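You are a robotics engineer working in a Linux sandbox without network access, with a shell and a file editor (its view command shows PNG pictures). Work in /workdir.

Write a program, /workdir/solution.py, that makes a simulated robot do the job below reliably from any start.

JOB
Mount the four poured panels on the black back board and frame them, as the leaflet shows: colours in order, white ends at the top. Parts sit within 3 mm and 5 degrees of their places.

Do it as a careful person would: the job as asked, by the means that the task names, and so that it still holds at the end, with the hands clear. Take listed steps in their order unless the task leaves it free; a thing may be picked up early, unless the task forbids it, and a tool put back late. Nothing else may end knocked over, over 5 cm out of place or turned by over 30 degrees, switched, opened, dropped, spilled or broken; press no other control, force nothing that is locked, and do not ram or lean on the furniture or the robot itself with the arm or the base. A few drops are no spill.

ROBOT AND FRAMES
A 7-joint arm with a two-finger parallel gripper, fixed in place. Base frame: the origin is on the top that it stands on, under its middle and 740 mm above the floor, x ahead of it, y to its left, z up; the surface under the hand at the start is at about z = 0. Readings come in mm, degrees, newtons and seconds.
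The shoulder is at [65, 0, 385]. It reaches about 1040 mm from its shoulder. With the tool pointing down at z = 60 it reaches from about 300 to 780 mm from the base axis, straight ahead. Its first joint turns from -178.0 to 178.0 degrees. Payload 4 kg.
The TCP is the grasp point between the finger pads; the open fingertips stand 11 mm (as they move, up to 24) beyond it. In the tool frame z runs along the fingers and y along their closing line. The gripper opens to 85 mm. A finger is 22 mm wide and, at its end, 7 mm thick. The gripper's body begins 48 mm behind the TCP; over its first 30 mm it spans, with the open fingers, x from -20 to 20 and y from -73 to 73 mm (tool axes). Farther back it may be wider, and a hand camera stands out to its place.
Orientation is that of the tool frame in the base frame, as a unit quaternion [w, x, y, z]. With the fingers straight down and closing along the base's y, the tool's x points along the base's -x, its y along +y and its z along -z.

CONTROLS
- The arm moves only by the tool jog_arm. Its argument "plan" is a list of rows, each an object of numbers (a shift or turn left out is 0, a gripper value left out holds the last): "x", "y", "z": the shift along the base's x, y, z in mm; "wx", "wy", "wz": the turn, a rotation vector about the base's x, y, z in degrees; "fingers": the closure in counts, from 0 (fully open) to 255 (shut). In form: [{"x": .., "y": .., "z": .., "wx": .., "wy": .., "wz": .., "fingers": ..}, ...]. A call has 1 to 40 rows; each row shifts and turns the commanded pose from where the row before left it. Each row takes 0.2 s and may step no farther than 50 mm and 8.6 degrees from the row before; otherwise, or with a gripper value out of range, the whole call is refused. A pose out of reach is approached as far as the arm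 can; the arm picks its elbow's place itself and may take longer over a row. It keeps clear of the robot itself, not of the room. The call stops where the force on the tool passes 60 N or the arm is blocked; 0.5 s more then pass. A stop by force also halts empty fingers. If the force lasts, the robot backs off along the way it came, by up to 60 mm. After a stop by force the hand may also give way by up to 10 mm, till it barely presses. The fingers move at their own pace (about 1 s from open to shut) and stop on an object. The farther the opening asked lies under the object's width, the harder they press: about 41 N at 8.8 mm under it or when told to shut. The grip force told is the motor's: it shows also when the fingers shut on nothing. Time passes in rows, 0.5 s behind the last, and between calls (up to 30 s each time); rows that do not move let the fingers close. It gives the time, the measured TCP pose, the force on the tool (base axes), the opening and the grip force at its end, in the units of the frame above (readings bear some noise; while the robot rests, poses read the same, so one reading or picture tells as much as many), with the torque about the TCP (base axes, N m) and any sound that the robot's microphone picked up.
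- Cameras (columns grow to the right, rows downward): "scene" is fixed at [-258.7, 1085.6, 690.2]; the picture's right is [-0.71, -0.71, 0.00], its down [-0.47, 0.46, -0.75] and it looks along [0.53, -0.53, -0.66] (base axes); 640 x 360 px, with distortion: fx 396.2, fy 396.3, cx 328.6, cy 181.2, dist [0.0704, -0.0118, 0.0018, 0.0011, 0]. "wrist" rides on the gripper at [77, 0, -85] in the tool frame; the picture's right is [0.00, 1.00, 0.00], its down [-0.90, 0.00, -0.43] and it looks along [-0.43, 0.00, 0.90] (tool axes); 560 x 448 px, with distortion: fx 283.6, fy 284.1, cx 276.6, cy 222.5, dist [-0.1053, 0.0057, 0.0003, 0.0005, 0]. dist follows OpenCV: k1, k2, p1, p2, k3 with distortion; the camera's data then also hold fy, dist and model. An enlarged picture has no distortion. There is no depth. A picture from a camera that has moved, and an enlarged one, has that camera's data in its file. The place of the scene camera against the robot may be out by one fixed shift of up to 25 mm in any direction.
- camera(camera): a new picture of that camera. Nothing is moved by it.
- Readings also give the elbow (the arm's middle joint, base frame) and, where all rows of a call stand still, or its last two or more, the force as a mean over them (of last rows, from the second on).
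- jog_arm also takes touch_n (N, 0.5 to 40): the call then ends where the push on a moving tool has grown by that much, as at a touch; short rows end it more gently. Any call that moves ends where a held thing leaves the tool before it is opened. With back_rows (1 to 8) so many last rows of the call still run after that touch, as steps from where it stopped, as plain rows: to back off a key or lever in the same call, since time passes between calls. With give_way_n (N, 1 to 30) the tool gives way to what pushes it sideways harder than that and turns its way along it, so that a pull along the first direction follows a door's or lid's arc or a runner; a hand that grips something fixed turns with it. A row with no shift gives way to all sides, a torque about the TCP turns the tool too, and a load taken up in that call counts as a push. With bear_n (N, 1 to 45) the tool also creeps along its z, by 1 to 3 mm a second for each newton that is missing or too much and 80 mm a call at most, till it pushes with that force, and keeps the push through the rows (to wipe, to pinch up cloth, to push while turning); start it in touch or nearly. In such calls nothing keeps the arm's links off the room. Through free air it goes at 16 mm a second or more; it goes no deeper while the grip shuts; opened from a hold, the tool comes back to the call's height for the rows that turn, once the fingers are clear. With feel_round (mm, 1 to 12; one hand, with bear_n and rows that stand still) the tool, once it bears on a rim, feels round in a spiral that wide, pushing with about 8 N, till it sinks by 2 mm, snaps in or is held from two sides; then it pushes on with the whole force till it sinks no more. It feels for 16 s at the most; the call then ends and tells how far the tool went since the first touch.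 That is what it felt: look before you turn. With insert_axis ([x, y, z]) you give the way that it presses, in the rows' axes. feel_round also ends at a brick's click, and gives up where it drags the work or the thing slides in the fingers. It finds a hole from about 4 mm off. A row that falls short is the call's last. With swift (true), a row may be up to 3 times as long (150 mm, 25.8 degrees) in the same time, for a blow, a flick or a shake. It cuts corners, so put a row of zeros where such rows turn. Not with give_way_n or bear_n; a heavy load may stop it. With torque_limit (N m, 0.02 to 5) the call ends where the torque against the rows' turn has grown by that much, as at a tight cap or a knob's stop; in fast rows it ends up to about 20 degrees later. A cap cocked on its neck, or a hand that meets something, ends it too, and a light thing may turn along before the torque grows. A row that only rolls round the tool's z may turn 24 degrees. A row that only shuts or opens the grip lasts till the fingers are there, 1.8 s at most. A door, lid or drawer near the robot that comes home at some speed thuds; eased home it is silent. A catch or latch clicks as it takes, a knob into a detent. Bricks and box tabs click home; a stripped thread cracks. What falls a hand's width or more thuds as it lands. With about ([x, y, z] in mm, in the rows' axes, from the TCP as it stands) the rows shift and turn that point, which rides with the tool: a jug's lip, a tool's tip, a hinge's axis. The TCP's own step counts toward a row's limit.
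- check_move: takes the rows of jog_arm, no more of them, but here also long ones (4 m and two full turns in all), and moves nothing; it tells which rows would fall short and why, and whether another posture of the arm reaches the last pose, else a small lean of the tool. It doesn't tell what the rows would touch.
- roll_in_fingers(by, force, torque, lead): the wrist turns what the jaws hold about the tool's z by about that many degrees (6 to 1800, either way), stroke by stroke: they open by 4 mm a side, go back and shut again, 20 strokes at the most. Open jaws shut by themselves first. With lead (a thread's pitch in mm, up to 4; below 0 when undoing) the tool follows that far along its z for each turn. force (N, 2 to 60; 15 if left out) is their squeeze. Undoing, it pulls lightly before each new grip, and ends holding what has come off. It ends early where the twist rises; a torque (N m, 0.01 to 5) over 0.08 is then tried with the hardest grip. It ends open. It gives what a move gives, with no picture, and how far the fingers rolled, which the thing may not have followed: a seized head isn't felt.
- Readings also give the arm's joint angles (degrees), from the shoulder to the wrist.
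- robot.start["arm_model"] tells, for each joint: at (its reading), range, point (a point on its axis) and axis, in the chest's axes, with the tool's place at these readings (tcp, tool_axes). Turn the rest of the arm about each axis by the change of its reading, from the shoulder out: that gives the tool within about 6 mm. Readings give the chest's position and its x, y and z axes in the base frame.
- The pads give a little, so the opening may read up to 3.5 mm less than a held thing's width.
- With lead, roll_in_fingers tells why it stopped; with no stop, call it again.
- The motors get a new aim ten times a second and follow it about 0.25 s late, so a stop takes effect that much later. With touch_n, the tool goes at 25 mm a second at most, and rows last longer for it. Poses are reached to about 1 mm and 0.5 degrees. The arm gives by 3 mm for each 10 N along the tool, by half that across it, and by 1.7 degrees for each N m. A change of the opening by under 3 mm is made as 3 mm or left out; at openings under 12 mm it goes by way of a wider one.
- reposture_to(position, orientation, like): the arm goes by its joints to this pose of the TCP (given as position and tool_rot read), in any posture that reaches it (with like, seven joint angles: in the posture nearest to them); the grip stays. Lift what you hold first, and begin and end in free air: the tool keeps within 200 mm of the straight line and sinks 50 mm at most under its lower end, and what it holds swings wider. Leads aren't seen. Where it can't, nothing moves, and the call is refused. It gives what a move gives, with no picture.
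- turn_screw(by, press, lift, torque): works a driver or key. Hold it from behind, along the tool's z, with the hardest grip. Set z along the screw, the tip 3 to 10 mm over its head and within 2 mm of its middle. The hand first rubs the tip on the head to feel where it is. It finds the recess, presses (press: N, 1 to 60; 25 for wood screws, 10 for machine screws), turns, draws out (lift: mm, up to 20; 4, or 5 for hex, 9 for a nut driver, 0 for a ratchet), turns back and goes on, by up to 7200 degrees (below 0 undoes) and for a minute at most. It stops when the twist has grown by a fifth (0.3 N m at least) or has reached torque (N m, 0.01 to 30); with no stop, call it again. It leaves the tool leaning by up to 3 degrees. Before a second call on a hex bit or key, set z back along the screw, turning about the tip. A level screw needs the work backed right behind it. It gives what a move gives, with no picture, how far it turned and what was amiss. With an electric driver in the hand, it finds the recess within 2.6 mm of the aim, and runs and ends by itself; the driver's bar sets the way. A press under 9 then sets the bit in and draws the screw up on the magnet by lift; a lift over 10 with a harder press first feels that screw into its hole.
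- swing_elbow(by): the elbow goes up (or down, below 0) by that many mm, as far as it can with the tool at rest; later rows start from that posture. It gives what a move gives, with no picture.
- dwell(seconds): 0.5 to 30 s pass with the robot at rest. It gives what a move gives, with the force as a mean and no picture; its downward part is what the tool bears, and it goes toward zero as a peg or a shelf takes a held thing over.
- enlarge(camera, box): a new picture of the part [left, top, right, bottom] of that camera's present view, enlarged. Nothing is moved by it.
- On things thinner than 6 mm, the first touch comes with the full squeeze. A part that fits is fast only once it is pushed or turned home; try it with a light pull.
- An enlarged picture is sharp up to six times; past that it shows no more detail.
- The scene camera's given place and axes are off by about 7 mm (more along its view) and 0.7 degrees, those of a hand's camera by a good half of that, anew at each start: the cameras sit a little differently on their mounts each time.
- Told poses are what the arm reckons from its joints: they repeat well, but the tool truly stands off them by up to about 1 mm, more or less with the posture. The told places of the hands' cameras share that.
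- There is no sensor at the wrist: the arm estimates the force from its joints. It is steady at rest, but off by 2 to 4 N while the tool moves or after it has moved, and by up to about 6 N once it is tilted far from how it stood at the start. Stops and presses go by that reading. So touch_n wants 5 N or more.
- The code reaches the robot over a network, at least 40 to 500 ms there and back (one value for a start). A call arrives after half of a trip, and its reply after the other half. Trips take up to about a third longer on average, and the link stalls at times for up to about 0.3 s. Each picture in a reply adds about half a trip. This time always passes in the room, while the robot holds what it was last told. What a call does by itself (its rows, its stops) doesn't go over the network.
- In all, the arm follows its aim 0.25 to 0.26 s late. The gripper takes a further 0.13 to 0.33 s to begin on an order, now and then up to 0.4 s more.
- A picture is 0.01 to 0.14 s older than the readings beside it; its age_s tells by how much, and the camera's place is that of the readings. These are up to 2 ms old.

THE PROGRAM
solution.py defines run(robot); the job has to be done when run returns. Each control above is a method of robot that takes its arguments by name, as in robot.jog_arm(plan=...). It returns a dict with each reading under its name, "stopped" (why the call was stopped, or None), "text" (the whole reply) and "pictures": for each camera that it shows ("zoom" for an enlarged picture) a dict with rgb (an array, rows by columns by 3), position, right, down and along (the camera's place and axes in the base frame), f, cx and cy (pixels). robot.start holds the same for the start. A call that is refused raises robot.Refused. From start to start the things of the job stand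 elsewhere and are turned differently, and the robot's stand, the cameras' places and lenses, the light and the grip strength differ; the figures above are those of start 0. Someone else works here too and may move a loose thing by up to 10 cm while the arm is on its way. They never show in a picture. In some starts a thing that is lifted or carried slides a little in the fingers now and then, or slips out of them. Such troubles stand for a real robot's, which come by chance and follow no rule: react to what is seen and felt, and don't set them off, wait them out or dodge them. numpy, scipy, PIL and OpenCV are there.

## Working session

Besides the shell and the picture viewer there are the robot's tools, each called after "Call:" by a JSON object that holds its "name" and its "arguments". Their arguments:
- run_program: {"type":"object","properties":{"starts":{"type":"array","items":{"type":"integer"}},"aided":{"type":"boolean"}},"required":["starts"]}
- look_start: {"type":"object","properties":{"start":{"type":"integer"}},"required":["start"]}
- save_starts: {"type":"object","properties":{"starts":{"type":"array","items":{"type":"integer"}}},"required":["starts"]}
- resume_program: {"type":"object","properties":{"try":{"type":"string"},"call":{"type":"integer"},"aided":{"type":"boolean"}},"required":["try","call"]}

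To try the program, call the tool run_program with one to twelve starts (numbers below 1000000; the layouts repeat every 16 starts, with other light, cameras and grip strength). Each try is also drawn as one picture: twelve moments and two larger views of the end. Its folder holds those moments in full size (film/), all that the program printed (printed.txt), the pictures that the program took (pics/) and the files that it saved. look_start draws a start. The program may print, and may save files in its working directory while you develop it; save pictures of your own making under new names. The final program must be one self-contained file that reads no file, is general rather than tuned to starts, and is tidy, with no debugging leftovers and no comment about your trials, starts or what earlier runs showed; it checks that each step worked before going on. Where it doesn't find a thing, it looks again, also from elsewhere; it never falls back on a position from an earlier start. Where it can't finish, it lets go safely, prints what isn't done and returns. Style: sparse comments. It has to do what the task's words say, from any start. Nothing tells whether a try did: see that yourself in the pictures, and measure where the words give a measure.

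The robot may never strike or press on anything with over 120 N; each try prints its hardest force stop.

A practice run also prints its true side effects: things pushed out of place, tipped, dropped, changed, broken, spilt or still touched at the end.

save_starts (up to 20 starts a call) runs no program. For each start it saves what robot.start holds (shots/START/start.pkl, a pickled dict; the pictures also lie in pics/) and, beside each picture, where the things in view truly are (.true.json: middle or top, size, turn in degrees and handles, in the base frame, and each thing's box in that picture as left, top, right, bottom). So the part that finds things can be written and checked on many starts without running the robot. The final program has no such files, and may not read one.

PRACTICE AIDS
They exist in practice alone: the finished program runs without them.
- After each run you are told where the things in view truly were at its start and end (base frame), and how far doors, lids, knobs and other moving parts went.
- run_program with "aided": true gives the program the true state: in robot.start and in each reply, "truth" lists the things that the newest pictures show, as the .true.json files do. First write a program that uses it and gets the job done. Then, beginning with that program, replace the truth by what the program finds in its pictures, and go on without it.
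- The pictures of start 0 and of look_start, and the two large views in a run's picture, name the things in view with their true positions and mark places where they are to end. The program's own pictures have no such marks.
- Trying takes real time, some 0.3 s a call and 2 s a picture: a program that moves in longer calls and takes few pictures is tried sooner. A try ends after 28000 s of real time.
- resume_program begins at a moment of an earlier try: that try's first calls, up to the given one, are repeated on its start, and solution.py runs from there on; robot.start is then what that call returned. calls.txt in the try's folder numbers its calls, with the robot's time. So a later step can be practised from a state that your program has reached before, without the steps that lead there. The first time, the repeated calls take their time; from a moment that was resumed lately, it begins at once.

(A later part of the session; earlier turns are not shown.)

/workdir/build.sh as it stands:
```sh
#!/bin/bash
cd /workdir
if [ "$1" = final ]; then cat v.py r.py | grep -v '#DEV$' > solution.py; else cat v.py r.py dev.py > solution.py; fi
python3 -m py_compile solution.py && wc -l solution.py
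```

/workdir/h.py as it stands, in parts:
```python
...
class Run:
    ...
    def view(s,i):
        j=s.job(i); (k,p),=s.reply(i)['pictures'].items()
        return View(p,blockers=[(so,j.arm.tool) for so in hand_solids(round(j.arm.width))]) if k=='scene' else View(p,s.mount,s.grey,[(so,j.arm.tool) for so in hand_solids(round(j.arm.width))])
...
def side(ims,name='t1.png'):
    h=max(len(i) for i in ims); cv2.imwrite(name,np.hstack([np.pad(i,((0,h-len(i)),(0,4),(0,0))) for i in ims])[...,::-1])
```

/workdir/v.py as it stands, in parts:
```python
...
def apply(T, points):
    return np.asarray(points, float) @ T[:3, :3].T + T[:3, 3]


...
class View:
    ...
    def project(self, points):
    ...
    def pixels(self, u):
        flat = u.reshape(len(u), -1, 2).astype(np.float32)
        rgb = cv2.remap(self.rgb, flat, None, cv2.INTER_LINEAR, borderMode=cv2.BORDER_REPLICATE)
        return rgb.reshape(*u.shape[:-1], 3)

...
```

Call:
{"name": "run_program", "arguments": {"starts": [1012,1013,1014,1015,1016,1017,1018,1019,1020,1021,1022,1023]}}

```text
start 1012: the program ran to its end; ended at 479 s after 362 calls; force stops 0; side effects: none; picture: runs/041_start1012/film.png
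truly, at the start (base frame, mm): black back board middle [503.0, 280.0, 10.0], turned -95.0 degrees; long oak rail middle [500.0, -76.0, 20.0], turned 180.0 degrees; long oak rail middle [500.0, 32.0, 20.0], turned 180.0 degrees; short oak rail middle [500.0, -22.0, 20.0], turned 0.0 degrees; short oak rail middle [502.0, 94.0, 20.0], turned -4.0 degrees; teal poured panel middle [424.0, 657.0, 17.0], turned -9.0 degrees; purple poured panel middle [574.0, 513.0, 17.0], turned 86.0 degrees; pink poured panel middle [543.0, 611.0, 17.0], turned 61.0 degrees; gold poured panel middle [409.0, 504.0, 17.0], turned -119.0 degrees; rail board middle [500.0, 5.0, 5.0], turned 90.0 degrees
truly, at the end (base frame, mm): black back board middle [503.0, 279.0, 10.0], turned -95.0 degrees; long oak rail middle [590.0, 272.0, 22.0], turned 85.0 degrees; long oak rail middle [416.0, 287.0, 22.0], turned -95.0 degrees; short oak rail middle [492.0, 153.0, 22.0], turned -5.0 degrees; short oak rail middle [514.0, 406.0, 22.0], turned 175.0 degrees; teal poured panel middle [495.0, 196.0, 19.0], turned 85.0 degrees; purple poured panel middle [500.0, 251.0, 19.0], turned 85.0 degrees; pink poured panel middle [506.0, 307.0, 19.0], turned 85.0 degrees; gold poured panel middle [511.0, 362.0, 19.0], turned 85.0 degrees; picture leaflet middle [195.0, 328.0, 133.0], turned 97.0 degrees; panel board middle [498.0, 569.0, 5.0], turned 86.0 degrees; rail board middle [500.0, 5.0, 5.0], turned 90.0 degrees
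All four panels are mounted and framed.

start 1013: the program ran to its end; ended at 526 s after 426 calls; force stops 0; side effects: none; picture: runs/041_start1013/film.png
truly, at the start (base frame, mm): black back board middle [474.0, 213.0, 10.0], turned -2.0 degrees; long oak rail middle [500.0, -126.0, 20.0], turned 180.0 degrees; long oak rail middle [500.0, -18.0, 20.0], turned 180.0 degrees; short oak rail middle [500.0, -72.0, 20.0], turned 0.0 degrees; short oak rail middle [500.0, 58.0, 20.0], turned 9.0 degrees; teal poured panel middle [411.0, 567.0, 17.0], turned -85.0 degrees; purple poured panel middle [651.0, 464.0, 17.0], turned -161.0 degrees; pink poured panel middle [556.0, 596.0, 17.0], turned 70.0 degrees; gold poured panel middle [411.0, 405.0, 17.0], turned -32.0 degrees; picture leaflet middle [196.0, 311.0, 133.0], turned 93.0 degrees; rail board middle [500.0, -45.0, 5.0], turned 90.0 degrees; panel board middle [495.0, 524.0, 5.0], turned 95.0 degrees
truly, at the end (base frame, mm): black back board middle [475.0, 213.0, 10.0], turned -2.0 degrees; long oak rail middle [478.0, 300.0, 22.0], turned 178.0 degrees; long oak rail middle [472.0, 126.0, 22.0], turned -2.0 degrees; short oak rail middle [348.0, 217.0, 22.0], turned -92.0 degrees; short oak rail middle [602.0, 209.0, 22.0], turned 88.0 degrees; teal poured panel middle [558.0, 209.0, 19.0], turned 178.0 degrees; purple poured panel middle [503.0, 211.0, 19.0], turned 178.0 degrees; pink poured panel middle [447.0, 214.0, 19.0], turned 178.0 degrees; gold poured panel middle [391.0, 216.0, 19.0], turned 178.0 degrees; picture leaflet middle [196.0, 311.0, 133.0], turned 93.0 degrees; rail board middle [500.0, -45.0, 5.0], turned 90.0 degrees; panel board middle [495.0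, 524.0, 5.0], turned 95.0 degrees
truly, parts that move: teal bottle lid turns from 0 (shut) to 150 (open) degrees: 0 at the start, 0 to 0 on the way, 0 at the end
Not mounted: teal panel

start 1014: the program ran to its end; ended at 404 s after 310 calls; force stops 0; side effects: none; picture: runs/041_start1014/film.png
truly, at the start (base frame, mm): black back board middle [492.0, 202.0, 10.0], turned -148.0 degrees; long oak rail middle [805.0, -27.0, 20.0], turned -151.0 degrees; long oak rail middle [671.0, 35.0, 20.0], turned -132.0 degrees; short oak rail middle [711.0, -1.0, 20.0], turned 48.0 degrees; short oak rail middle [631.0, 72.0, 20.0], turned -132.0 degrees; teal poured panel middle [166.0, 391.0, 17.0], turned -14.0 degrees; purple poured panel middle [445.0, 422.0, 17.0], turned -33.0 degrees; pink poured panel middle [312.0, 548.0, 17.0], turned -22.0 degrees; gold poured panel middle [292.0, 317.0, 17.0], turned 141.0 degrees; picture leaflet middle [367.0, -113.0, 133.0], turned 146.0 degrees; rail board middle [691.0, 17.0, 5.0], turned 138.0 degrees
truly, at the end (base frame, mm): black back board middle [492.0, 203.0, 10.0], turned -148.0 degrees; long oak rail middle [445.0, 277.0, 22.0], turned -148.0 degrees; long oak rail middle [538.0, 129.0, 22.0], turned 32.0 degrees; short oak rail middle [385.0, 135.0, 22.0], turned -58.0 degrees; short oak rail middle [599.0, 271.0, 22.0], turned 122.0 degrees; teal poured panel middle [563.0, 248.0, 19.0], turned -148.0 degrees; purple poured panel middle [515.0, 218.0, 19.0], turned -148.0 degrees; pink poured panel middle [468.0, 188.0, 19.0], turned -148.0 degrees; gold poured panel middle [421.0, 158.0, 19.0], turned -148.0 degrees; picture leaflet middle [367.0, -113.0, 133.0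], turned 146.0 degrees; rail board middle [691.0, 17.0, 5.0], turned 138.0 degrees; panel board middle [304.0, 410.0, 5.0], turned 141.0 degrees
truly, parts that move: medium pump slides from 0 (shut) to 18 (open) mm: -0 at the start, -0 to -0 on the way, -0 at the end; gold bottle lid turns from 0 (shut) to 150 (open) degrees: 0 at the start, 0 to 0 on the way, 0 at the end; berry bottle lid turns from 0 (shut) to 150 (open) degrees: 0 at the start, 0 to 0 on the way, 0 at the end
All four panels are mounted and framed.

start 1015: the program ran to its end; ended at 427 s after 279 calls; force stops 0; side effects: none; picture: runs/041_start1015/film.png
truly, at the start (base frame, mm): black back board middle [310.0, 470.0, 10.0], turned 180.0 degrees; long oak rail middle [671.0, 493.0, 20.0], turned -91.0 degrees; long oak rail middle [563.0, 496.0, 20.0], turned -91.0 degrees; short oak rail middle [621.0, 532.0, 20.0], turned -102.0 degrees; short oak rail middle [509.0, 497.0, 20.0], turned -91.0 degrees; teal poured panel middle [-73.0, 408.0, 17.0], turned -3.0 degrees; purple poured panel middle [94.0, 570.0, 17.0], turned -117.0 degrees; pink poured panel middle [-89.0, 568.0, 17.0], turned -22.0 degrees; gold poured panel middle [75.0, 420.0, 17.0], turned 180.0 degrees; picture leaflet middle [432.0, 207.0, 133.0], turned 177.0 degrees; rail board middle [590.0, 495.0, 5.0], turned 179.0 degrees; panel board middle [25.0, 500.0, 5.0], turned 180.0 degrees
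truly, at the end (base frame, mm): black back board middle [311.0, 470.0, 10.0], turned -180.0 degrees; long oak rail middle [311.0, 557.0, 22.0], turned -180.0 degrees; long oak rail middle [312.0, 382.0, 22.0], turned 0.0 degrees; short oak rail middle [185.0, 470.0, 22.0], turned -90.0 degrees; short oak rail middle [439.0, 470.0, 22.0], turned 90.0 degrees; teal poured panel middle [395.0, 470.0, 19.0], turned -180.0 degrees; purple poured panel middle [339.0, 470.0, 19.0], turned 180.0 degrees; pink poured panel middle [284.0, 470.0, 19.0], turned -180.0 degrees; gold poured panel middle [228.0, 469.0, 19.0], turned -180.0 degrees; picture leaflet middle [432.0, 207.0, 133.0], turned 177.0 degrees; panel board middle [25.0, 500.0, 5.0], turned 180.0 degrees; rail board middle [590.0, 495.0, 5.0], turned 179.0 degrees
truly, parts that move: medium pump slides from 0 (shut) to 18 (open) mm: -0 at the start, -0 to -0 on the way, -0 at the end; gold bottle lid turns from 0 (shut) to 150 (open) degrees: 0 at the start, 0 to 0 on the way, 0 at the end; berry bottle lid turns from 0 (shut) to 150 (open) degrees: 0 at the start, 0 to 0 on the way, 0 at the end; teal bottle lid turns from 0 (shut) to 150 (open) degrees: 0 at the start, 0 to 0 on the way, 0 at the end
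All four panels are mounted and framed.

start 1016: the program ran to its end; ended at 471 s after 333 calls; force stops 0; side effects: none; picture: runs/041_start1016/film.png
truly, at the start (base frame, mm): black back board middle [311.0, 447.0, 10.0], turned -175.0 degrees; long oak rail middle [676.0, 500.0, 20.0], turned -90.0 degrees; long oak rail middle [568.0, 500.0, 20.0], turned -90.0 degrees; short oak rail middle [622.0, 500.0, 20.0], turned 90.0 degrees; short oak rail middle [496.0, 494.0, 20.0], turned -90.0 degrees; teal poured panel middle [-23.0, 419.0, 17.0], turned 2.0 degrees; purple poured panel middle [112.0, 636.0, 17.0], turned 66.0 degrees; pink poured panel middle [-44.0, 563.0, 17.0], turned 108.0 degrees; gold poured panel middle [47.0, 420.0, 17.0], turned 5.0 degrees; picture leaflet middle [402.0, 203.0, 133.0], turned 175.0 degrees; rail board middle [595.0, 500.0, 5.0], turned 180.0 degrees
truly, at the end (base frame, mm): black back board middle [313.0, 447.0, 10.0], turned -175.0 degrees; long oak rail middle [306.0, 534.0, 22.0], turned -175.0 degrees; long oak rail middle [320.0, 361.0, 22.0], turned 5.0 degrees; short oak rail middle [186.0, 437.0, 22.0], turned -85.0 degrees; short oak rail middle [440.0, 458.0, 22.0], turned 95.0 degrees; teal poured panel middle [396.0, 453.0, 19.0], turned -175.0 degrees; purple poured panel middle [341.0, 449.0, 19.0], turned -176.0 degrees; pink poured panel middle [285.0, 444.0, 19.0], turned -175.0 degrees; gold poured panel middle [229.0, 440.0, 19.0], turned -175.0 degrees; picture leaflet middle [402.0, 203.0, 133.0], turned 175.0 degrees; panel board middle [24.0, 501.0, 5.0], turned -178.0 degrees; rail board middle [595.0, 500.0, 5.0], turned 180.0 degrees
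truly, parts that move: medium pump slides from 0 (shut) to 18 (open) mm: -0 at the start, -0 to -0 on the way, -0 at the end; gold bottle lid turns from 0 (shut) to 150 (open) degrees: 0 at the start, 0 to 0 on the way, 0 at the end; berry bottle lid turns from 0 (shut) to 150 (open) degrees: 0 at the start, 0 to 0 on the way, 0 at the end
All four panels are mounted and framed.

start 1017: the program ran to its end; ended at 465 s after 353 calls; force stops 0; side effects: none; picture: runs/041_start1017/film.png
truly, at the start (base frame, mm): black back board middle [303.0, 450.0, 10.0], turned -177.0 degrees; long oak rail middle [674.0, 491.0, 20.0], turned -89.0 degrees; long oak rail middle [566.0, 490.0, 20.0], turned -89.0 degrees; short oak rail middle [620.0, 491.0, 20.0], turned 91.0 degrees; short oak rail middle [487.0, 457.0, 20.0], turned -100.0 degrees; teal poured panel middle [-2.0, 423.0, 17.0], turned 15.0 degrees; purple poured panel middle [129.0, 639.0, 17.0], turned 103.0 degrees; pink poured panel middle [-59.0, 618.0, 17.0], turned 89.0 degrees; gold poured panel middle [75.0, 420.0, 17.0], turned 180.0 degrees; picture leaflet middle [388.0, 176.0, 133.0], turned 172.0 degrees; panel board middle [25.0, 500.0, 5.0], turned 180.0 degrees; rail board middle [593.0, 490.0, 5.0], turned -179.0 degrees
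truly, at the end (base frame, mm): black back board middle [304.0, 451.0, 10.0], turned -177.0 degrees; long oak rail middle [300.0, 538.0, 22.0], turned -178.0 degrees; long oak rail middle [308.0, 364.0, 22.0], turned 3.0 degrees; short oak rail middle [177.0, 445.0, 22.0], turned -88.0 degrees; short oak rail middle [431.0, 458.0, 22.0], turned 93.0 degrees; teal poured panel middle [388.0, 455.0, 19.0], turned -177.0 degrees; purple poured panel middle [332.0, 453.0, 19.0], turned -178.0 degrees; pink poured panel middle [276.0, 450.0, 19.0], turned -177.0 degrees; gold poured panel middle [220.0, 447.0, 19.0], turned -177.0 degrees; picture leaflet middle [388.0, 176.0, 133.0], turned 172.0 degrees; panel board middle [25.0, 500.0, 5.0], turned 180.0 degrees; rail board middle [593.0, 490.0, 5.0], turned -179.0 degrees
truly, parts that move: medium pump slides from 0 (shut) to 18 (open) mm: -0 at the start, -0 to -0 on the way, -0 at the end; gold bottle lid turns from 0 (shut) to 150 (open) degrees: 0 at the start, 0 to 0 on the way, 0 at the end; berry bottle lid turns from 0 (shut) to 150 (open) degrees: 0 at the start, 0 to 0 on the way, 0 at the end
All four panels are mounted and framed.

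start 1018: the program ran to its end; ended at 382 s after 291 calls; force stops 0; side effects: none; picture: runs/041_start1018/film.png
truly, at the start (base frame, mm): black back board middle [504.0, 290.0, 10.0], turned 159.0 degrees; long oak rail middle [543.0, -76.0, 20.0], turned -167.0 degrees; long oak rail middle [480.0, 39.0, 20.0], turned -179.0 degrees; short oak rail middle [493.0, -15.0, 20.0], turned 1.0 degrees; short oak rail middle [479.0, 93.0, 20.0], turned -179.0 degrees; teal poured panel middle [420.0, 625.0, 17.0], turned -90.0 degrees; purple poured panel middle [631.0, 506.0, 17.0], turned 3.0 degrees; pink poured panel middle [581.0, 660.0, 17.0], turned 125.0 degrees; gold poured panel middle [420.0, 525.0, 17.0], turned 90.0 degrees; rail board middle [480.0, 12.0, 5.0], turned 91.0 degrees
truly, at the end (base frame, mm): black back board middle [505.0, 289.0, 10.0], turned 159.0 degrees; long oak rail middle [537.0, 371.0, 22.0], turned 159.0 degrees; long oak rail middle [474.0, 208.0, 22.0], turned -21.0 degrees; short oak rail middle [387.0, 335.0, 22.0], turned -111.0 degrees; short oak rail middle [624.0, 243.0, 22.0], turned 69.0 degrees; teal poured panel middle [583.0, 259.0, 19.0], turned 159.0 degrees; purple poured panel middle [531.0, 279.0, 19.0], turned 159.0 degrees; pink poured panel middle [479.0, 299.0, 19.0], turned 159.0 degrees; gold poured panel middle [427.0, 319.0, 19.0], turned 159.0 degrees; picture leaflet middle [205.0, 398.0, 133.0], turned 88.0 degrees; rail board middle [480.0, 12.0, 5.0], turned 91.0 degrees; panel board middle [500.0, 575.0, 5.0], turned 90.0 degrees
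truly, parts that move: gold bottle lid turns from 0 (shut) to 150 (open) degrees: 0 at the start, 0 to 0 on the way, 0 at the end; berry bottle lid turns from 0 (shut) to 150 (open) degrees: 0 at the start, 0 to 0 on the way, 0 at the end
All four panels are mounted and framed.

start 1019: the program ran to its end; ended at 427 s after 290 calls; force stops 0; side effects: none; picture: runs/041_start1019/film.png
truly, at the start (base frame, mm): black back board middle [444.0, 294.0, 10.0], turned 93.0 degrees; long oak rail middle [449.0, -76.0, 20.0], turned 178.0 degrees; long oak rail middle [485.0, 31.0, 20.0], turned -171.0 degrees; short oak rail middle [450.0, -22.0, 20.0], turned -2.0 degrees; short oak rail middle [453.0, 86.0, 20.0], turned 178.0 degrees; teal poured panel middle [361.0, 640.0, 17.0], turned 85.0 degrees; purple poured panel middle [585.0, 513.0, 17.0], turned 178.0 degrees; pink poured panel middle [530.0, 686.0, 17.0], turned -88.0 degrees; gold poured panel middle [376.0, 496.0, 17.0], turned -98.0 degrees; rail board middle [451.0, 5.0, 5.0], turned 88.0 degrees; picture leaflet middle [139.0, 414.0, 133.0], turned 97.0 degrees
truly, at the end (base frame, mm): black back board middle [444.0, 292.0, 10.0], turned 93.0 degrees; long oak rail middle [357.0, 288.0, 22.0], turned -87.0 degrees; long oak rail middle [531.0, 296.0, 22.0], turned 93.0 degrees; short oak rail middle [451.0, 165.0, 22.0], turned 3.0 degrees; short oak rail middle [438.0, 419.0, 22.0], turned -177.0 degrees; teal poured panel middle [448.0, 208.0, 19.0], turned 93.0 degrees; purple poured panel middle [445.0, 264.0, 19.0], turned 93.0 degrees; pink poured panel middle [443.0, 319.0, 19.0], turned 93.0 degrees; gold poured panel middle [440.0, 375.0, 19.0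], turned 93.0 degrees; picture leaflet middle [139.0, 414.0, 133.0], turned 97.0 degrees; panel board middle [450.0, 575.0, 5.0], turned 90.0 degrees; rail board middle [451.0, 5.0, 5.0], turned 88.0 degrees
truly, parts that move: gold bottle lid turns from 0 (shut) to 150 (open) degrees: 0 at the start, 0 to 0 on the way, 0 at the end; berry bottle lid turns from 0 (shut) to 150 (open) degrees: 0 at the start, 0 to 0 on the way, 0 at the end; violet bottle lid turns from 0 (shut) to 150 (open) degrees: 0 at the start, 0 to 0 on the way, 0 at the end
All four panels are mounted and framed.

start 1020: the program ran to its end; ended at 408 s after 322 calls; force stops 0; side effects: none; picture: runs/041_start1020/film.png
truly, at the start (base frame, mm): black back board middle [370.0, 340.0, 10.0], turned 90.0 degrees; long oak rail middle [424.0, -22.0, 20.0], turned 5.0 degrees; long oak rail middle [404.0, 95.0, 20.0], turned -180.0 degrees; short oak rail middle [404.0, 41.0, 20.0], turned 0.0 degrees; short oak rail middle [445.0, 135.0, 20.0], turned 0.0 degrees; teal poured panel middle [302.0, 673.0, 17.0], turned -85.0 degrees; purple poured panel middle [538.0, 585.0, 17.0], turned 7.0 degrees; pink poured panel middle [489.0, 719.0, 17.0], turned 109.0 degrees; gold poured panel middle [326.0, 571.0, 17.0], turned -161.0 degrees; picture leaflet middle [93.0, 378.0, 133.0], turned 92.0 degrees; panel board middle [386.0, 630.0, 5.0], turned 95.0 degrees; clean stir stick middle [146.0, 861.0, 99.0], turned -10.0 degrees; pump collar middle [0.0, 885.0, 199.0], turned 180.0 degrees
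truly, at the end (base frame, mm): black back board middle [370.0, 338.0, 10.0], turned 90.0 degrees; long oak rail middle [457.0, 338.0, 22.0], turned 90.0 degrees; long oak rail middle [283.0, 339.0, 22.0], turned -90.0 degrees; short oak rail middle [370.0, 211.0, 22.0], turned 0.0 degrees; short oak rail middle [371.0, 466.0, 22.0], turned 180.0 degrees; teal poured panel middle [370.0, 255.0, 19.0], turned 90.0 degrees; purple poured panel middle [370.0, 310.0, 19.0], turned 90.0 degrees; pink poured panel middle [370.0, 366.0, 19.0], turned 90.0 degrees; gold poured panel middle [370.0, 422.0, 19.0], turned 90.0 degrees; picture leaflet middle [93.0, 378.0, 133.0], turned 92.0 degrees; panel board middle [386.0, 630.0, 5.0], turned 95.0 degrees; rail board middle [404.0, 68.0, 5.0], turned 90.0 degrees
truly, parts that move: berry bottle lid turns from 0 (shut) to 150 (open) degrees: 0 at the start, 0 to 0 on the way, 0 at the end; gold bottle lid turns from 0 (shut) to 150 (open) degrees: 0 at the start, 0 to 0 on the way, 0 at the end; violet bottle lid turns from 0 (shut) to 150 (open) degrees: 0 at the start, 0 to 0 on the way, 0 at the end
All four panels are mounted and framed.

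start 1021: the program ran to its end; ended at 507 s after 319 calls; force stops 0; side effects: none; picture: runs/041_start1021/film.png
truly, at the start (base frame, mm): black back board middle [309.0, 471.0, 10.0], turned -83.0 degrees; long oak rail middle [675.0, 504.0, 20.0], turned 100.0 degrees; long oak rail middle [557.0, 512.0, 20.0], turned -91.0 degrees; short oak rail middle [611.0, 511.0, 20.0], turned 89.0 degrees; short oak rail middle [503.0, 513.0, 20.0], turned -91.0 degrees; teal poured panel middle [-50.0, 401.0, 17.0], turned -3.0 degrees; purple poured panel middle [124.0, 626.0, 17.0], turned 170.0 degrees; pink poured panel middle [6.0, 616.0, 17.0], turned -154.0 degrees; gold poured panel middle [97.0, 421.0, 17.0], turned -176.0 degrees; clean stir stick middle [-243.0, 273.0, 99.0], turned -159.0 degrees; clean stir stick middle [-211.0, 246.0, 99.0], turned 80.0 degrees; panel board middle [41.0, 497.0, 5.0], turned -176.0 degrees; clean stir stick middle [-251.0, 231.0, 99.0], turned -42.0 degrees; stick pot middle [-235.0, 250.0, 65.0], turned -90.0 degrees; pouring medium bottle middle [-235.0, 100.0, 113.0], turned -90.0 degrees
truly, at the end (base frame, mm): black back board middle [308.0, 471.0, 10.0], turned -83.0 degrees; long oak rail middle [222.0, 460.0, 22.0], turned -83.0 degrees; long oak rail middle [395.0, 482.0, 22.0], turned 97.0 degrees; short oak rail middle [324.0, 345.0, 22.0], turned 7.0 degrees; short oak rail middle [293.0, 597.0, 22.0], turned -173.0 degrees; teal poured panel middle [298.0, 554.0, 19.0], turned -83.0 degrees; purple poured panel middle [305.0, 499.0, 19.0], turned -83.0 degrees; pink poured panel middle [311.0, 444.0, 19.0], turned -83.0 degrees; gold poured panel middle [319.0, 388.0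, 19.0], turned -83.0 degrees; picture leaflet middle [431.0, 172.0, 133.0], turned -173.0 degrees; rail board middle [584.0, 512.0, 5.0], turned 179.0 degrees; panel board middle [41.0, 497.0, 5.0], turned -176.0 degrees
truly, parts that move: medium pump slides from 0 (shut) to 18 (open) mm: -0 at the start, -0 to -0 on the way, -0 at the end; gold bottle lid turns from 0 (shut) to 150 (open) degrees: 0 at the start, 0 to 0 on the way, 0 at the end
All four panels are mounted and framed.

start 1022: the program ran to its end; ended at 388 s after 296 calls; force stops 0; side effects: none; picture: runs/041_start1022/film.png
truly, at the start (base frame, mm): black back board middle [518.0, 161.0, 10.0], turned -159.0 degrees; long oak rail middle [761.0, -124.0, 20.0], turned -135.0 degrees; long oak rail middle [684.0, -48.0, 20.0], turned -135.0 degrees; short oak rail middle [701.0, -120.0, 20.0], turned 48.0 degrees; short oak rail middle [677.0, 56.0, 20.0], turned 58.0 degrees; teal poured panel middle [191.0, 314.0, 17.0], turned -48.0 degrees; purple poured panel middle [417.0, 342.0, 17.0], turned -39.0 degrees; pink poured panel middle [329.0, 478.0, 17.0], turned 132.0 degrees; gold poured panel middle [265.0, 221.0, 17.0], turned 135.0 degrees; panel board middle [283.0, 331.0, 5.0], turned 132.0 degrees
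truly, at the end (base frame, mm): black back board middle [519.0, 162.0, 10.0], turned -159.0 degrees; long oak rail middle [488.0, 243.0, 22.0], turned -159.0 degrees; long oak rail middle [549.0, 80.0, 22.0], turned 21.0 degrees; short oak rail middle [400.0, 117.0, 22.0], turned -69.0 degrees; short oak rail middle [637.0, 206.0, 22.0], turned 111.0 degrees; teal poured panel middle [597.0, 191.0, 19.0], turned -159.0 degrees; purple poured panel middle [545.0, 171.0, 19.0], turned -159.0 degrees; pink poured panel middle [493.0, 152.0, 19.0], turned -159.0 degrees; gold poured panel middle [440.0, 132.0, 19.0], turned -159.0 degrees; picture leaflet middle [376.0, -131.0, 133.0], turned 134.0 degrees; rail board middle [704.0, -67.0, 5.0], turned 135.0 degrees; panel board middle [283.0, 331.0, 5.0], turned 132.0 degrees
truly, parts that move: medium pump slides from 0 (shut) to 18 (open) mm: -0 at the start, -0 to -0 on the way, -0 at the end; gold bottle lid turns from 0 (shut) to 150 (open) degrees: 0 at the start, 0 to 0 on the way, 0 at the end; berry bottle lid turns from 0 (shut) to 150 (open) degrees: 0 at the start, 0 to 0 on the way, 0 at the end
All four panels are mounted and framed.

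start 1023: the program ran to its end; ended at 379 s after 276 calls; force stops 0; side effects: none; picture: runs/041_start1023/film.png
truly, at the start (base frame, mm): black back board middle [395.0, 277.0, 10.0], turned 179.0 degrees; long oak rail middle [400.0, -76.0, 20.0], turned 180.0 degrees; long oak rail middle [400.0, 32.0, 20.0], turned 180.0 degrees; short oak rail middle [400.0, -22.0, 20.0], turned 0.0 degrees; short oak rail middle [363.0, 111.0, 20.0], turned 19.0 degrees; teal poured panel middle [309.0, 602.0, 17.0], turned -84.0 degrees; purple poured panel middle [540.0, 529.0, 17.0], turned -4.0 degrees; pink poured panel middle [468.0, 652.0, 17.0], turned 83.0 degrees; gold poured panel middle [298.0, 478.0, 17.0], turned -91.0 degrees; picture leaflet middle [104.0, 379.0, 133.0], turned 90.0 degrees; panel board middle [394.0, 561.0, 5.0], turned 96.0 degrees; clean stir stick middle [146.0, 811.0, 99.0], turned -10.0 degrees; clean stir stick middle [174.0, 843.0, 99.0], turned 111.0 degrees; stick pot middle [150.0, 835.0, 65.0], turned 180.0 degrees; clean stir stick middle [131.0, 851.0, 99.0], turned -132.0 degrees
truly, at the end (base frame, mm): black back board middle [396.0, 277.0, 10.0], turned 179.0 degrees; long oak rail middle [397.0, 364.0, 22.0], turned 179.0 degrees; long oak rail middle [395.0, 189.0, 22.0], turned -1.0 degrees; short oak rail middle [269.0, 278.0, 22.0], turned -91.0 degrees; short oak rail middle [523.0, 275.0, 22.0], turned 89.0 degrees; teal poured panel middle [480.0, 275.0, 19.0], turned 179.0 degrees; purple poured panel middle [424.0, 276.0, 19.0], turned 180.0 degrees; pink poured panel middle [368.0, 277.0, 19.0], turned 179.0 degrees; gold poured panel middle [312.0, 277.0, 19.0], turned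 179.0 degrees; picture leaflet middle [104.0, 379.0, 133.0], turned 90.0 degrees; rail board middle [400.0, 5.0, 5.0], turned 90.0 degrees; panel board middle [394.0, 561.0, 5.0], turned 96.0 degrees
truly, parts that move: berry bottle lid turns from 0 (shut) to 150 (open) degrees: 0 at the start, 0 to 0 on the way, 0 at the end; violet bottle lid turns from 0 (shut) to 150 (open) degrees: 0 at the start, 0 to 0 on the way, 0 at the end
All four panels are mounted and framed.
```

View /workdir/runs/041_start1013/film.png

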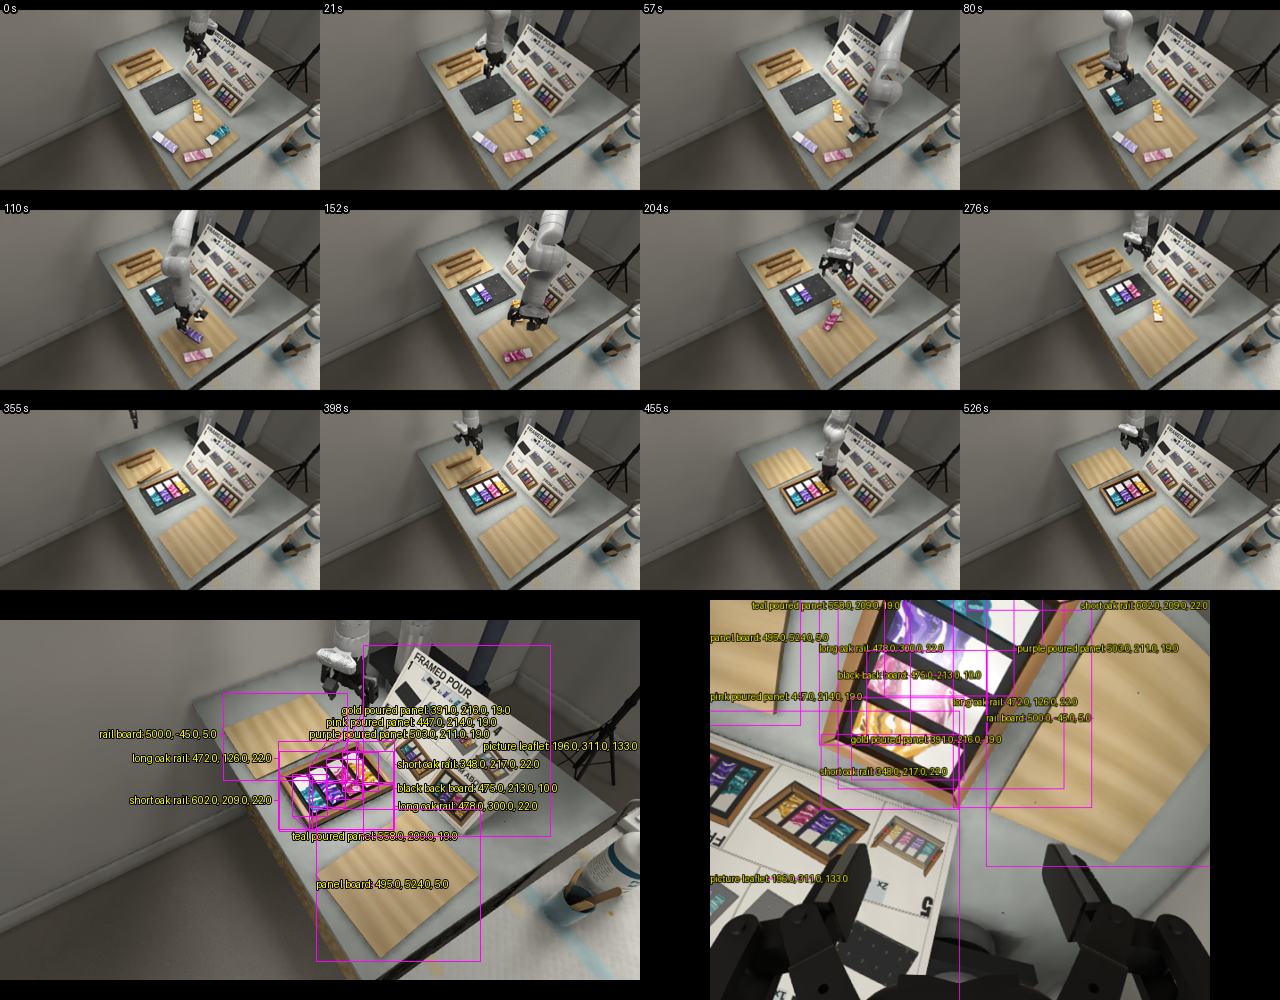

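```bash
cd /workdir; ls runs/041_start1013 runs/041_start1013/film; ls runs/041_start1013/pics | wc -l; tail -5 runs/041_start1013/calls.txt | cut -c1-200
```

```text
runs/041_start1013:
calls.txt
film
film.png
pics
printed.txt
solution.py

runs/041_start1013/film:
00_0s.png
01_21s.png
02_57s.png
03_80s.png
04_110s.png
05_152s.png
06_204s.png
07_276s.png
08_355s.png
09_398s.png
10_455s.png
11_526s.png
390
422 522.9 s camera
423 524.4 s jog_arm
424 524.5 s camera
425 526.1 s jog_arm
426 526.2 s camera
```

```bash
cd /workdir && ./build.sh && cat > tv19.py <<'E'
from h import *
ims=[]
for d in ('040_start1004','040_start1007'):
    r=Run(d)
    z=[i for i,c in enumerate(r.calls) if c[0]=='enlarge'][:5]
    v=r.view(z[-1])
    xs,ys=np.meshgrid(np.arange(-145,145,.5),np.arange(105,-105,-.5))
    P=apply(r.board,np.dstack([xs,ys,0*xs+11]).reshape(-1,3)).reshape(*xs.shape,3)
    im=v.pixels(v.project(P)); m=np.median(im)
    ims.append(np.clip((im-m)*3+110,0,255).astype(np.uint8))
side(ims)
E
python3 tv19.py; grep -n "enlarge\|camera" runs/041_start1013/calls.txt | tail -32 | tr '\n' ';'; cat mkres.py
```

```text
1748 solution.py
374:374 473.9 s camera;375:375 475.1 s enlarge;377:377 478.6 s camera;378:378 478.7 s enlarge;380:380 481.0 s camera;381:381 481.1 s enlarge;383:383 483.7 s camera;385:385 485.5 s camera;387:387 487.4 s camera;388:388 488.7 s enlarge;390:390 492.3 s camera;391:391 492.4 s enlarge;393:393 494.3 s camera;394:394 494.4 s enlarge;396:396 497.2 s camera;398:398 499.0 s camera;400:400 500.7 s camera;402:402 502.4 s camera;404:404 504.6 s camera;405:405 506.0 s enlarge;407:407 509.4 s camera;408:408 509.5 s enlarge;410:410 511.6 s camera;411:411 511.7 s enlarge;413:413 514.4 s camera;415:415 516.1 s camera;417:417 518.0 s camera;418:418 519.0 s enlarge;420:420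 521.1 s camera;422:422 522.9 s camera;424:424 524.5 s camera;426:426 526.2 s camera;# mkres.py RUN N_MOUNTED N_STOP : dev build for resume_program, with the state taken from that run's log
import sys,re
log=open('runs/%s/log.txt'%sys.argv[1]).read()
f=lambda t:[float(x) for x in t.replace(',',' ').split()]
m=re.search(r'^board \[(.*?)\] (\S+) mount \[(.*?)\] grey \((.*?)\)',log,re.M)
head=log[:m.start()]
lf=re.findall(r'^leaflet .*\[(.*?)\] (\S+)',head,re.M)[-1]
hook='''
def _work(self):
    self.board = pose(*%r, 0, %r); self.optics['wrist'] = twist(np.array(%r)), %r
    self.leaflet = pose(*%r, 0, %r); self.mounted = SLOTS[:%s]
    self.keep_trying(lambda: self.rise(200) or self.look_at(self.board[:3, 3] * [1.3, .6, 1], 380), 2)
    self.watch_leaflet = lambda scene: None
    self.read_scenes([self.view('scene')])
    self.survey_trays(); self.last_seen = LAST
    for slot in SLOTS[:%s]:
        if not self.is_mounted(slot):
            log('=====', slot.kind)
            self.keep_trying(lambda: self.fill(slot), 6)
Job.work = _work
'''%(f(m[1]),float(m[2]),f(m[3]),tuple(f(m[4])),f(lf[0]),float(lf[1]),sys.argv[2],sys.argv[3])
open('solution.py','w').write(''.join(open(x).read() for x in ('v.py','r.py','dev.py'))+hook.replace('LAST','np.array(%s)'%sys.argv[4] if len(sys.argv)>4 else 'None'))
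```

View /workdir/t1.png

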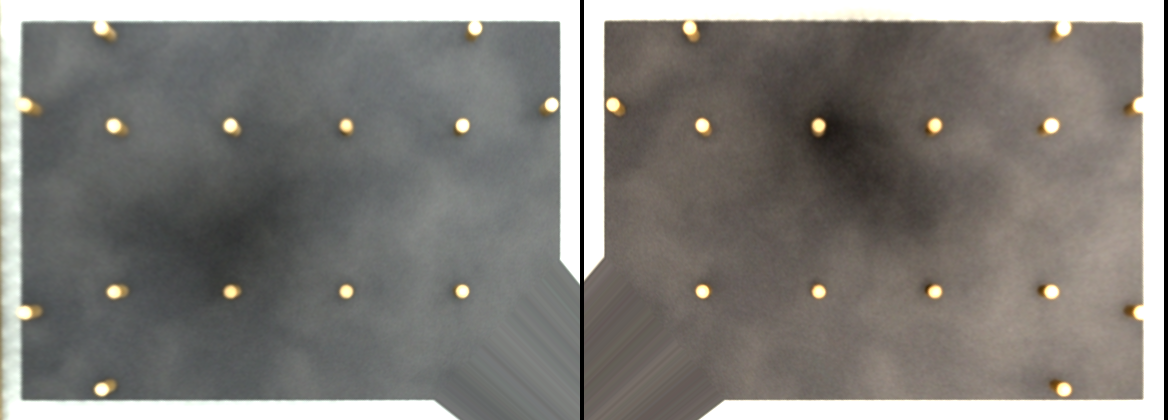

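Call:
{"name": "run_program", "arguments": {"starts": [1013]}}

```text
start 1013: the program ran to its end; ended at 489 s after 401 calls; force stops 0; side effects: none; picture: runs/042_start1013/film.png
truly, at the start (base frame, mm): black back board middle [474.0, 213.0, 10.0], turned -2.0 degrees; long oak rail middle [500.0, -126.0, 20.0], turned 180.0 degrees; long oak rail middle [500.0, -18.0, 20.0], turned 180.0 degrees; short oak rail middle [500.0, -72.0, 20.0], turned 0.0 degrees; short oak rail middle [500.0, 58.0, 20.0], turned 9.0 degrees; teal poured panel middle [411.0, 567.0, 17.0], turned -85.0 degrees; purple poured panel middle [651.0, 464.0, 17.0], turned -161.0 degrees; pink poured panel middle [556.0, 596.0, 17.0], turned 70.0 degrees; gold poured panel middle [411.0, 405.0, 17.0], turned -32.0 degrees; picture leaflet middle [196.0, 311.0, 133.0], turned 93.0 degrees; rail board middle [500.0, -45.0, 5.0], turned 90.0 degrees; panel board middle [495.0, 524.0, 5.0], turned 95.0 degrees
truly, at the end (base frame, mm): black back board middle [475.0, 213.0, 10.0], turned -2.0 degrees; long oak rail middle [478.0, 300.0, 22.0], turned 178.0 degrees; long oak rail middle [472.0, 126.0, 22.0], turned -2.0 degrees; short oak rail middle [348.0, 218.0, 22.0], turned -92.0 degrees; short oak rail middle [602.0, 208.0, 22.0], turned 88.0 degrees; teal poured panel middle [559.0, 210.0, 19.0], turned 178.0 degrees; purple poured panel middle [503.0, 212.0, 19.0], turned 178.0 degrees; pink poured panel middle [447.0, 214.0, 19.0], turned 178.0 degrees; gold poured panel middle [391.0, 216.0, 19.0], turned 178.0 degrees; picture leaflet middle [196.0, 311.0, 133.0], turned 93.0 degrees; rail board middle [500.0, -45.0, 5.0], turned 90.0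 degrees; panel board middle [495.0, 524.0, 5.0], turned 95.0 degrees
truly, parts that move: teal bottle lid turns from 0 (shut) to 150 (open) degrees: 0 at the start, 0 to 0 on the way, 0 at the end
All four panels are mounted and framed.
```

```bash
cd /workdir && cp final_v13.py solution.py && grep "^inspect\|^fit_board\|=====\|^find\|TROUBLE" runs/042_start1013/log.txt | tail -42 | cut -c1-190; echo; echo "lowest shares in inspections:"; grep -H "^inspect" runs/04[02]*/log.txt runs/03[569]*/log.txt | python3 -c "
import sys,re,collections
d=collections.defaultdict(list); rows=[]
for l in sys.stdin:
    k=l.split()[1]; s=[float(x) for x in re.search(r'\((.*?)\) colour',l)[1].split(',')]; e=float(re.search(r'error (\S+)',l)[1])
    rows.append((max(s),l[5:19],k,e,s))
    d[k].append(max(s))
for k in d: 
    v=sorted(d[k]); print(k,len(v),v[:8],v[len(v)//2])
print([r for r in rows if r[3]>2.5])
"
```

```text
inspect long [-1.38  0.48 -0.84  1.93  0.16 -0.01] error 2.0 (0.81, 0.81, 0.81, 0.81) colour 0.98
inspect long [ 1.52  0.35 -1.    0.79 -0.06 -0.17] error 2.0 (0.93, 0.95, 0.93, 0.95) colour 0.97
inspect short [0.04 0.15 3.07 0.71 4.22 0.52] error 6.8 (0.82, 0.88, 0.83, 0.83) colour 0.96
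inspect short [ 1.83  0.43 -1.21  0.48 -0.3  -0.18] error 2.5 (0.78, 0.78, 0.78, 0.78) colour 0.96
===== teal
find teal grade 0.82 [558.26 209.02  18.86] yaw -92.1 slope 0.0
fit_board [ 0.01 -0.08  0.71 -0.01 -0.   -0.03] share 0.66
fit_board [0.6  0.42 0.77 0.02 0.   0.06] share 0.68
fit_board [-0.54 -0.52  0.38 -0.03 -0.04 -0.06] share 0.71
inspect teal [-0.14  0.52 -0.08  0.67 -0.41  0.11] error 0.7 (0.91, 0.90, 0.91, 0.90) colour 0.67
===== short
find short grade 0.89 [601.72 207.17  21.56] yaw -92.1 slope 0.0
fit_board [ 0.31  0.6   0.51 -0.   -0.01  0.03] share 0.80
fit_board [-0.23  0.    0.57 -0.01 -0.04 -0.  ] share 0.78
fit_board [ 0.19 -0.2   0.29 -0.   -0.   -0.01] share 0.79
inspect short [ 0.02  0.45 -1.19  0.    0.13  0.04] error 1.4 (0.86, 0.85, 0.86, 0.85) colour 0.97
fit_board [-0.54  0.09  0.66 -0.01 -0.01 -0.01] share 0.77
fit_board [ 0.63 -0.08 -0.02 -0.    0.    0.04] share 0.76
inspect teal [-0.87  0.71  5.2   1.91  3.15 -0.62] error 7.7 (0.73, 0.77, 0.75, 0.78) colour 0.38
inspect purple [ 0.1  -0.09  0.33 -1.25 -0.35  0.48] error 0.6 (0.93, 0.93, 0.93, 0.93) colour 0.70
inspect pink [-0.44  0.02  0.33 -1.58 -0.6   0.13] error 0.8 (0.84, 0.84, 0.84, 0.67) colour 0.80
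inspect gold [ 0.14 -0.15  0.38 -2.78 -0.63  0.33] error 0.9 (0.80, 0.80, 0.80, 0.80) colour 0.47
inspect long [-0.33  0.45 -1.02  1.76  0.18 -0.  ] error 1.6 (0.77, 0.80, 0.80, 0.80) colour 0.98
inspect long [ 1.46  0.33 -1.09  0.84 -0.07 -0.19] error 2.1 (0.94, 0.95, 0.94, 0.94) colour 0.97
inspect short [ 0.56  0.95 -2.16  1.17  0.56  0.03] error 2.9 (0.87, 0.86, 0.82, 0.82) colour 0.96
inspect short [ 1.84  0.3  -1.13  0.42 -0.32 -0.19] error 2.4 (0.79, 0.78, 0.79, 0.78) colour 0.96
===== teal
find teal grade 0.83 [558.47 208.98  18.4 ] yaw -92.1 slope 0.0
fit_board [-0.16 -0.14  0.42 -0.01 -0.03 -0.07] share 0.78
fit_board [ 0.4   0.31  0.8   0.   -0.03  0.07] share 0.82
fit_board [-0.83 -0.3   0.31 -0.   -0.01 -0.02] share 0.81
inspect teal [-0.15  0.23 -0.3   0.39 -0.51  0.1 ] error 0.7 (0.90, 0.89, 0.90, 0.90) colour 0.70
fit_board [ 0.2   0.45  0.41 -0.01 -0.    0.02] share 0.75
fit_board [ 0.28 -0.3   0.4  -0.   -0.01  0.01] share 0.79
inspect teal [-0.01 -0.   -1.06  0.47 -1.33  0.05] error 2.0 (0.75, 0.78, 0.74, 0.77) colour 0.40
inspect purple [ 0.1  -0.07  0.41 -1.13 -0.27  0.48] error 0.6 (0.92, 0.92, 0.93, 0.92) colour 0.72
inspect pink [-0.48 -0.01  0.25 -1.55 -0.4   0.03] error 0.7 (0.81, 0.81, 0.82, 0.65) colour 0.79
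inspect gold [ 0.07 -0.18  0.26 -2.58 -0.69  0.33] error 0.8 (0.79, 0.79, 0.80, 0.80) colour 0.49
inspect long [-0.53  0.5  -1.1   1.88  0.2  -0.01] error 1.7 (0.79, 0.80, 0.79, 0.81) colour 0.99
inspect long [-2.03  0.17 -0.46  0.81  0.29 -0.1 ] error 2.3 (0.94, 0.95, 0.94, 0.95) colour 1.00
inspect short [ 0.63  0.95 -2.37  1.45  0.49  0.02] error 3.1 (0.88, 0.88, 0.83, 0.83) colour 0.96
inspect short [ 2.04  0.45 -1.29  0.55 -0.35 -0.21] error 2.7 (0.78, 0.78, 0.78, 0.78) colour 0.96

lowest shares in inspections:
teal 81 [0.73, 0.75, 0.75, 0.76, 0.76, 0.77, 0.77, 0.77] 0.84
purple 79 [0.76, 0.76, 0.77, 0.77, 0.77, 0.77, 0.77, 0.78] 0.89
pink 79 [0.76, 0.76, 0.77, 0.77, 0.78, 0.78, 0.78, 0.78] 0.82
gold 79 [0.72, 0.72, 0.72, 0.76, 0.78, 0.78, 0.79, 0.79] 0.86
long 158 [0.72, 0.75, 0.75, 0.77, 0.78, 0.78, 0.78, 0.79] 0.91
short 162 [0.67, 0.67, 0.72, 0.74, 0.75, 0.76, 0.76, 0.77] 0.88
[(0.92, '040_start1003/', 'long', 2.9, [0.92, 0.92, 0.92, 0.92]), (0.94, '040_start1007/', 'long', 2.7, [0.9, 0.94, 0.89, 0.93]), (0.78, '042_start1013/', 'teal', 8.9, [0.73, 0.78, 0.76, 0.77]), (0.88, '042_start1013/', 'short', 6.8, [0.82, 0.88, 0.83, 0.83]), (0.78, '042_start1013/', 'teal', 7.7, [0.73, 0.77, 0.75, 0.78]), (0.87, '042_start1013/', 'short', 2.9, [0.87, 0.86, 0.82, 0.82]), (0.88, '042_start1013/', 'short', 3.1, [0.88, 0.88, 0.83, 0.83]), (0.78, '042_start1013/', 'short', 2.7, [0.78, 0.78, 0.78, 0.78]), (0.86, '035_start100/l', 'long', 3.2, [0.85, 0.85, 0.86, 0.86]), (0.67, '035_start101/l', 'short', 9.8, [0.67, 0.66, 0.66, 0.67]), (0.89, '035_start101/l', 'short', 5.1, [0.84, 0.88, 0.83, 0.89]), (0.89, '035_start101/l', 'short', 5.3, [0.84, 0.89, 0.86, 0.89]), (0.67, '035_start101/l', 'short', 9.9, [0.67, 0.67, 0.66, 0.56]), (0.81, '035_start109/l', 'long', 2.9, [0.81, 0.8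, 0.81, 0.81]), (0.82, '035_start96/lo', 'long', 2.6, [0.82, 0.82, 0.82, 0.82]), (0.84, '036_start118/l', 'short', 2.7, [0.84, 0.84, 0.84, 0.83]), (0.88, '036_start123/l', 'long', 3.0, [0.88, 0.88, 0.88, 0.88]), (0.77, '036_start124/l', 'long', 2.8, [0.77, 0.77, 0.77, 0.77]), (0.88, '036_start124/l', 'short', 2.7, [0.88, 0.88, 0.88, 0.88]), (0.79, '036_start128/l', 'long', 2.6, [0.78, 0.79, 0.78, 0.77]), (0.78, '036_start128/l', 'short', 2.6, [0.77, 0.77, 0.76, 0.78]), (0.9, '036_start133/l', 'short', 6.4, [0.85, 0.9, 0.83, 0.83]), (0.87, '036_start133/l', 'short', 3.7, [0.87, 0.86, 0.84, 0.83]), (0.84, '039_start149/l', 'short', 3.1, [0.83, 0.84, 0.84, 0.84])]
```

```bash
cd /workdir && for d in 035_start101 036_start133; do echo "== $d"; grep "^inspect\|=====\|^find\|TROUBLE" runs/$d/log.txt | tail -34 | cut -c1-130 | awk '/=====|find|TROUBLE/ || /short/'; done
```

```text
== 035_start101
inspect short [-3.15  1.96 -9.05 -0.81  0.1  -0.07] error 9.8 (0.67, 0.66, 0.66, 0.67) colour 0.98
===== short
find short grade 0.71 [500.7  -73.28  20.43] yaw 180.0 slope 0.0
inspect short [-0.21  0.54 -0.93  1.38  0.07 -0.19] error 1.3 (0.80, 0.81, 0.78, 0.79) colour 0.98
inspect short [0.09 0.12 3.13 0.48 2.24 0.15] error 5.1 (0.84, 0.88, 0.83, 0.89) colour 0.98
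inspect short [ 1.78  0.49 -1.09  0.97 -0.12 -0.19] error 2.3 (0.77, 0.77, 0.79, 0.79) colour 0.97
===== short
find short grade 0.88 [602.92 206.93  21.97] yaw -92.3 slope 0.0
inspect short [-0.18  0.4  -1.83 -0.77 -0.06 -0.03] error 1.9 (0.72, 0.71, 0.71, 0.70) colour 0.99
inspect short [0.39 0.05 3.21 0.73 2.37 0.13] error 5.3 (0.84, 0.89, 0.86, 0.89) colour 0.97
inspect short [ 0.35  0.28 -0.66  1.04  0.41  0.08] error 1.2 (0.76, 0.76, 0.76, 0.80) colour 0.97
===== short
find short grade 0.88 [602.93 206.71  21.8 ] yaw -92.2 slope 0.0
inspect short [ 0.38  1.75 -8.3  -0.28 -1.57 -0.18] error 9.9 (0.67, 0.67, 0.66, 0.56) colour 0.98
inspect short [ 1.82  0.34  0.44  0.72 -0.32 -0.12] error 2.0 (0.89, 0.88, 0.85, 0.86) colour 0.98
inspect short [ 1.88  0.44 -1.01  1.06  0.01 -0.17] error 2.3 (0.76, 0.79, 0.79, 0.79) colour 0.97
== 036_start133
===== gold
find gold grade 0.82 [410.15 403.62  16.71] yaw 57.8 slope 0.0
===== long
find long grade 0.80 [498.78 -18.43  20.08] yaw -0.0 slope 0.0
===== long
find long grade 0.81 [ 498.52 -126.5    19.94] yaw 0.0 slope 0.0
===== short
find short grade 0.78 [499.06  57.41  20.08] yaw -170.8 slope 0.0
inspect short [-0.31  0.31 -0.37  0.01  0.37 -0.16] error 0.8 (0.88, 0.88, 0.88, 0.88) colour 0.78
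===== short
find short grade 0.80 [499.11 -72.48  20.12] yaw -180.0 slope 0.0
inspect short [ 1.15  0.25 -0.45  1.04 -0.37 -0.14] error 1.6 (0.90, 0.90, 0.88, 0.90) colour 0.78
inspect short [-0.59 -0.05  3.17  0.19  3.51  0.24] error 6.4 (0.85, 0.90, 0.83, 0.83) colour 0.74
inspect short [ 1.56  0.36 -1.05 -0.01 -0.07  0.02] error 2.0 (0.79, 0.79, 0.79, 0.79) colour 0.81
===== short
find short grade 0.85 [601.21 207.75  21.34] yaw -92.3 slope 0.0
inspect short [-0.28  0.25 -0.45 -0.03  0.21 -0.13] error 0.7 (0.88, 0.88, 0.88, 0.88) colour 0.74
inspect short [-0.3   1.06 -2.73  1.92 -0.65 -0.29] error 3.7 (0.87, 0.86, 0.84, 0.83) colour 0.71
inspect short [ 1.7   0.41 -1.21  0.1  -0.4  -0.14] error 2.4 (0.78, 0.78, 0.78, 0.78) colour 0.71
```

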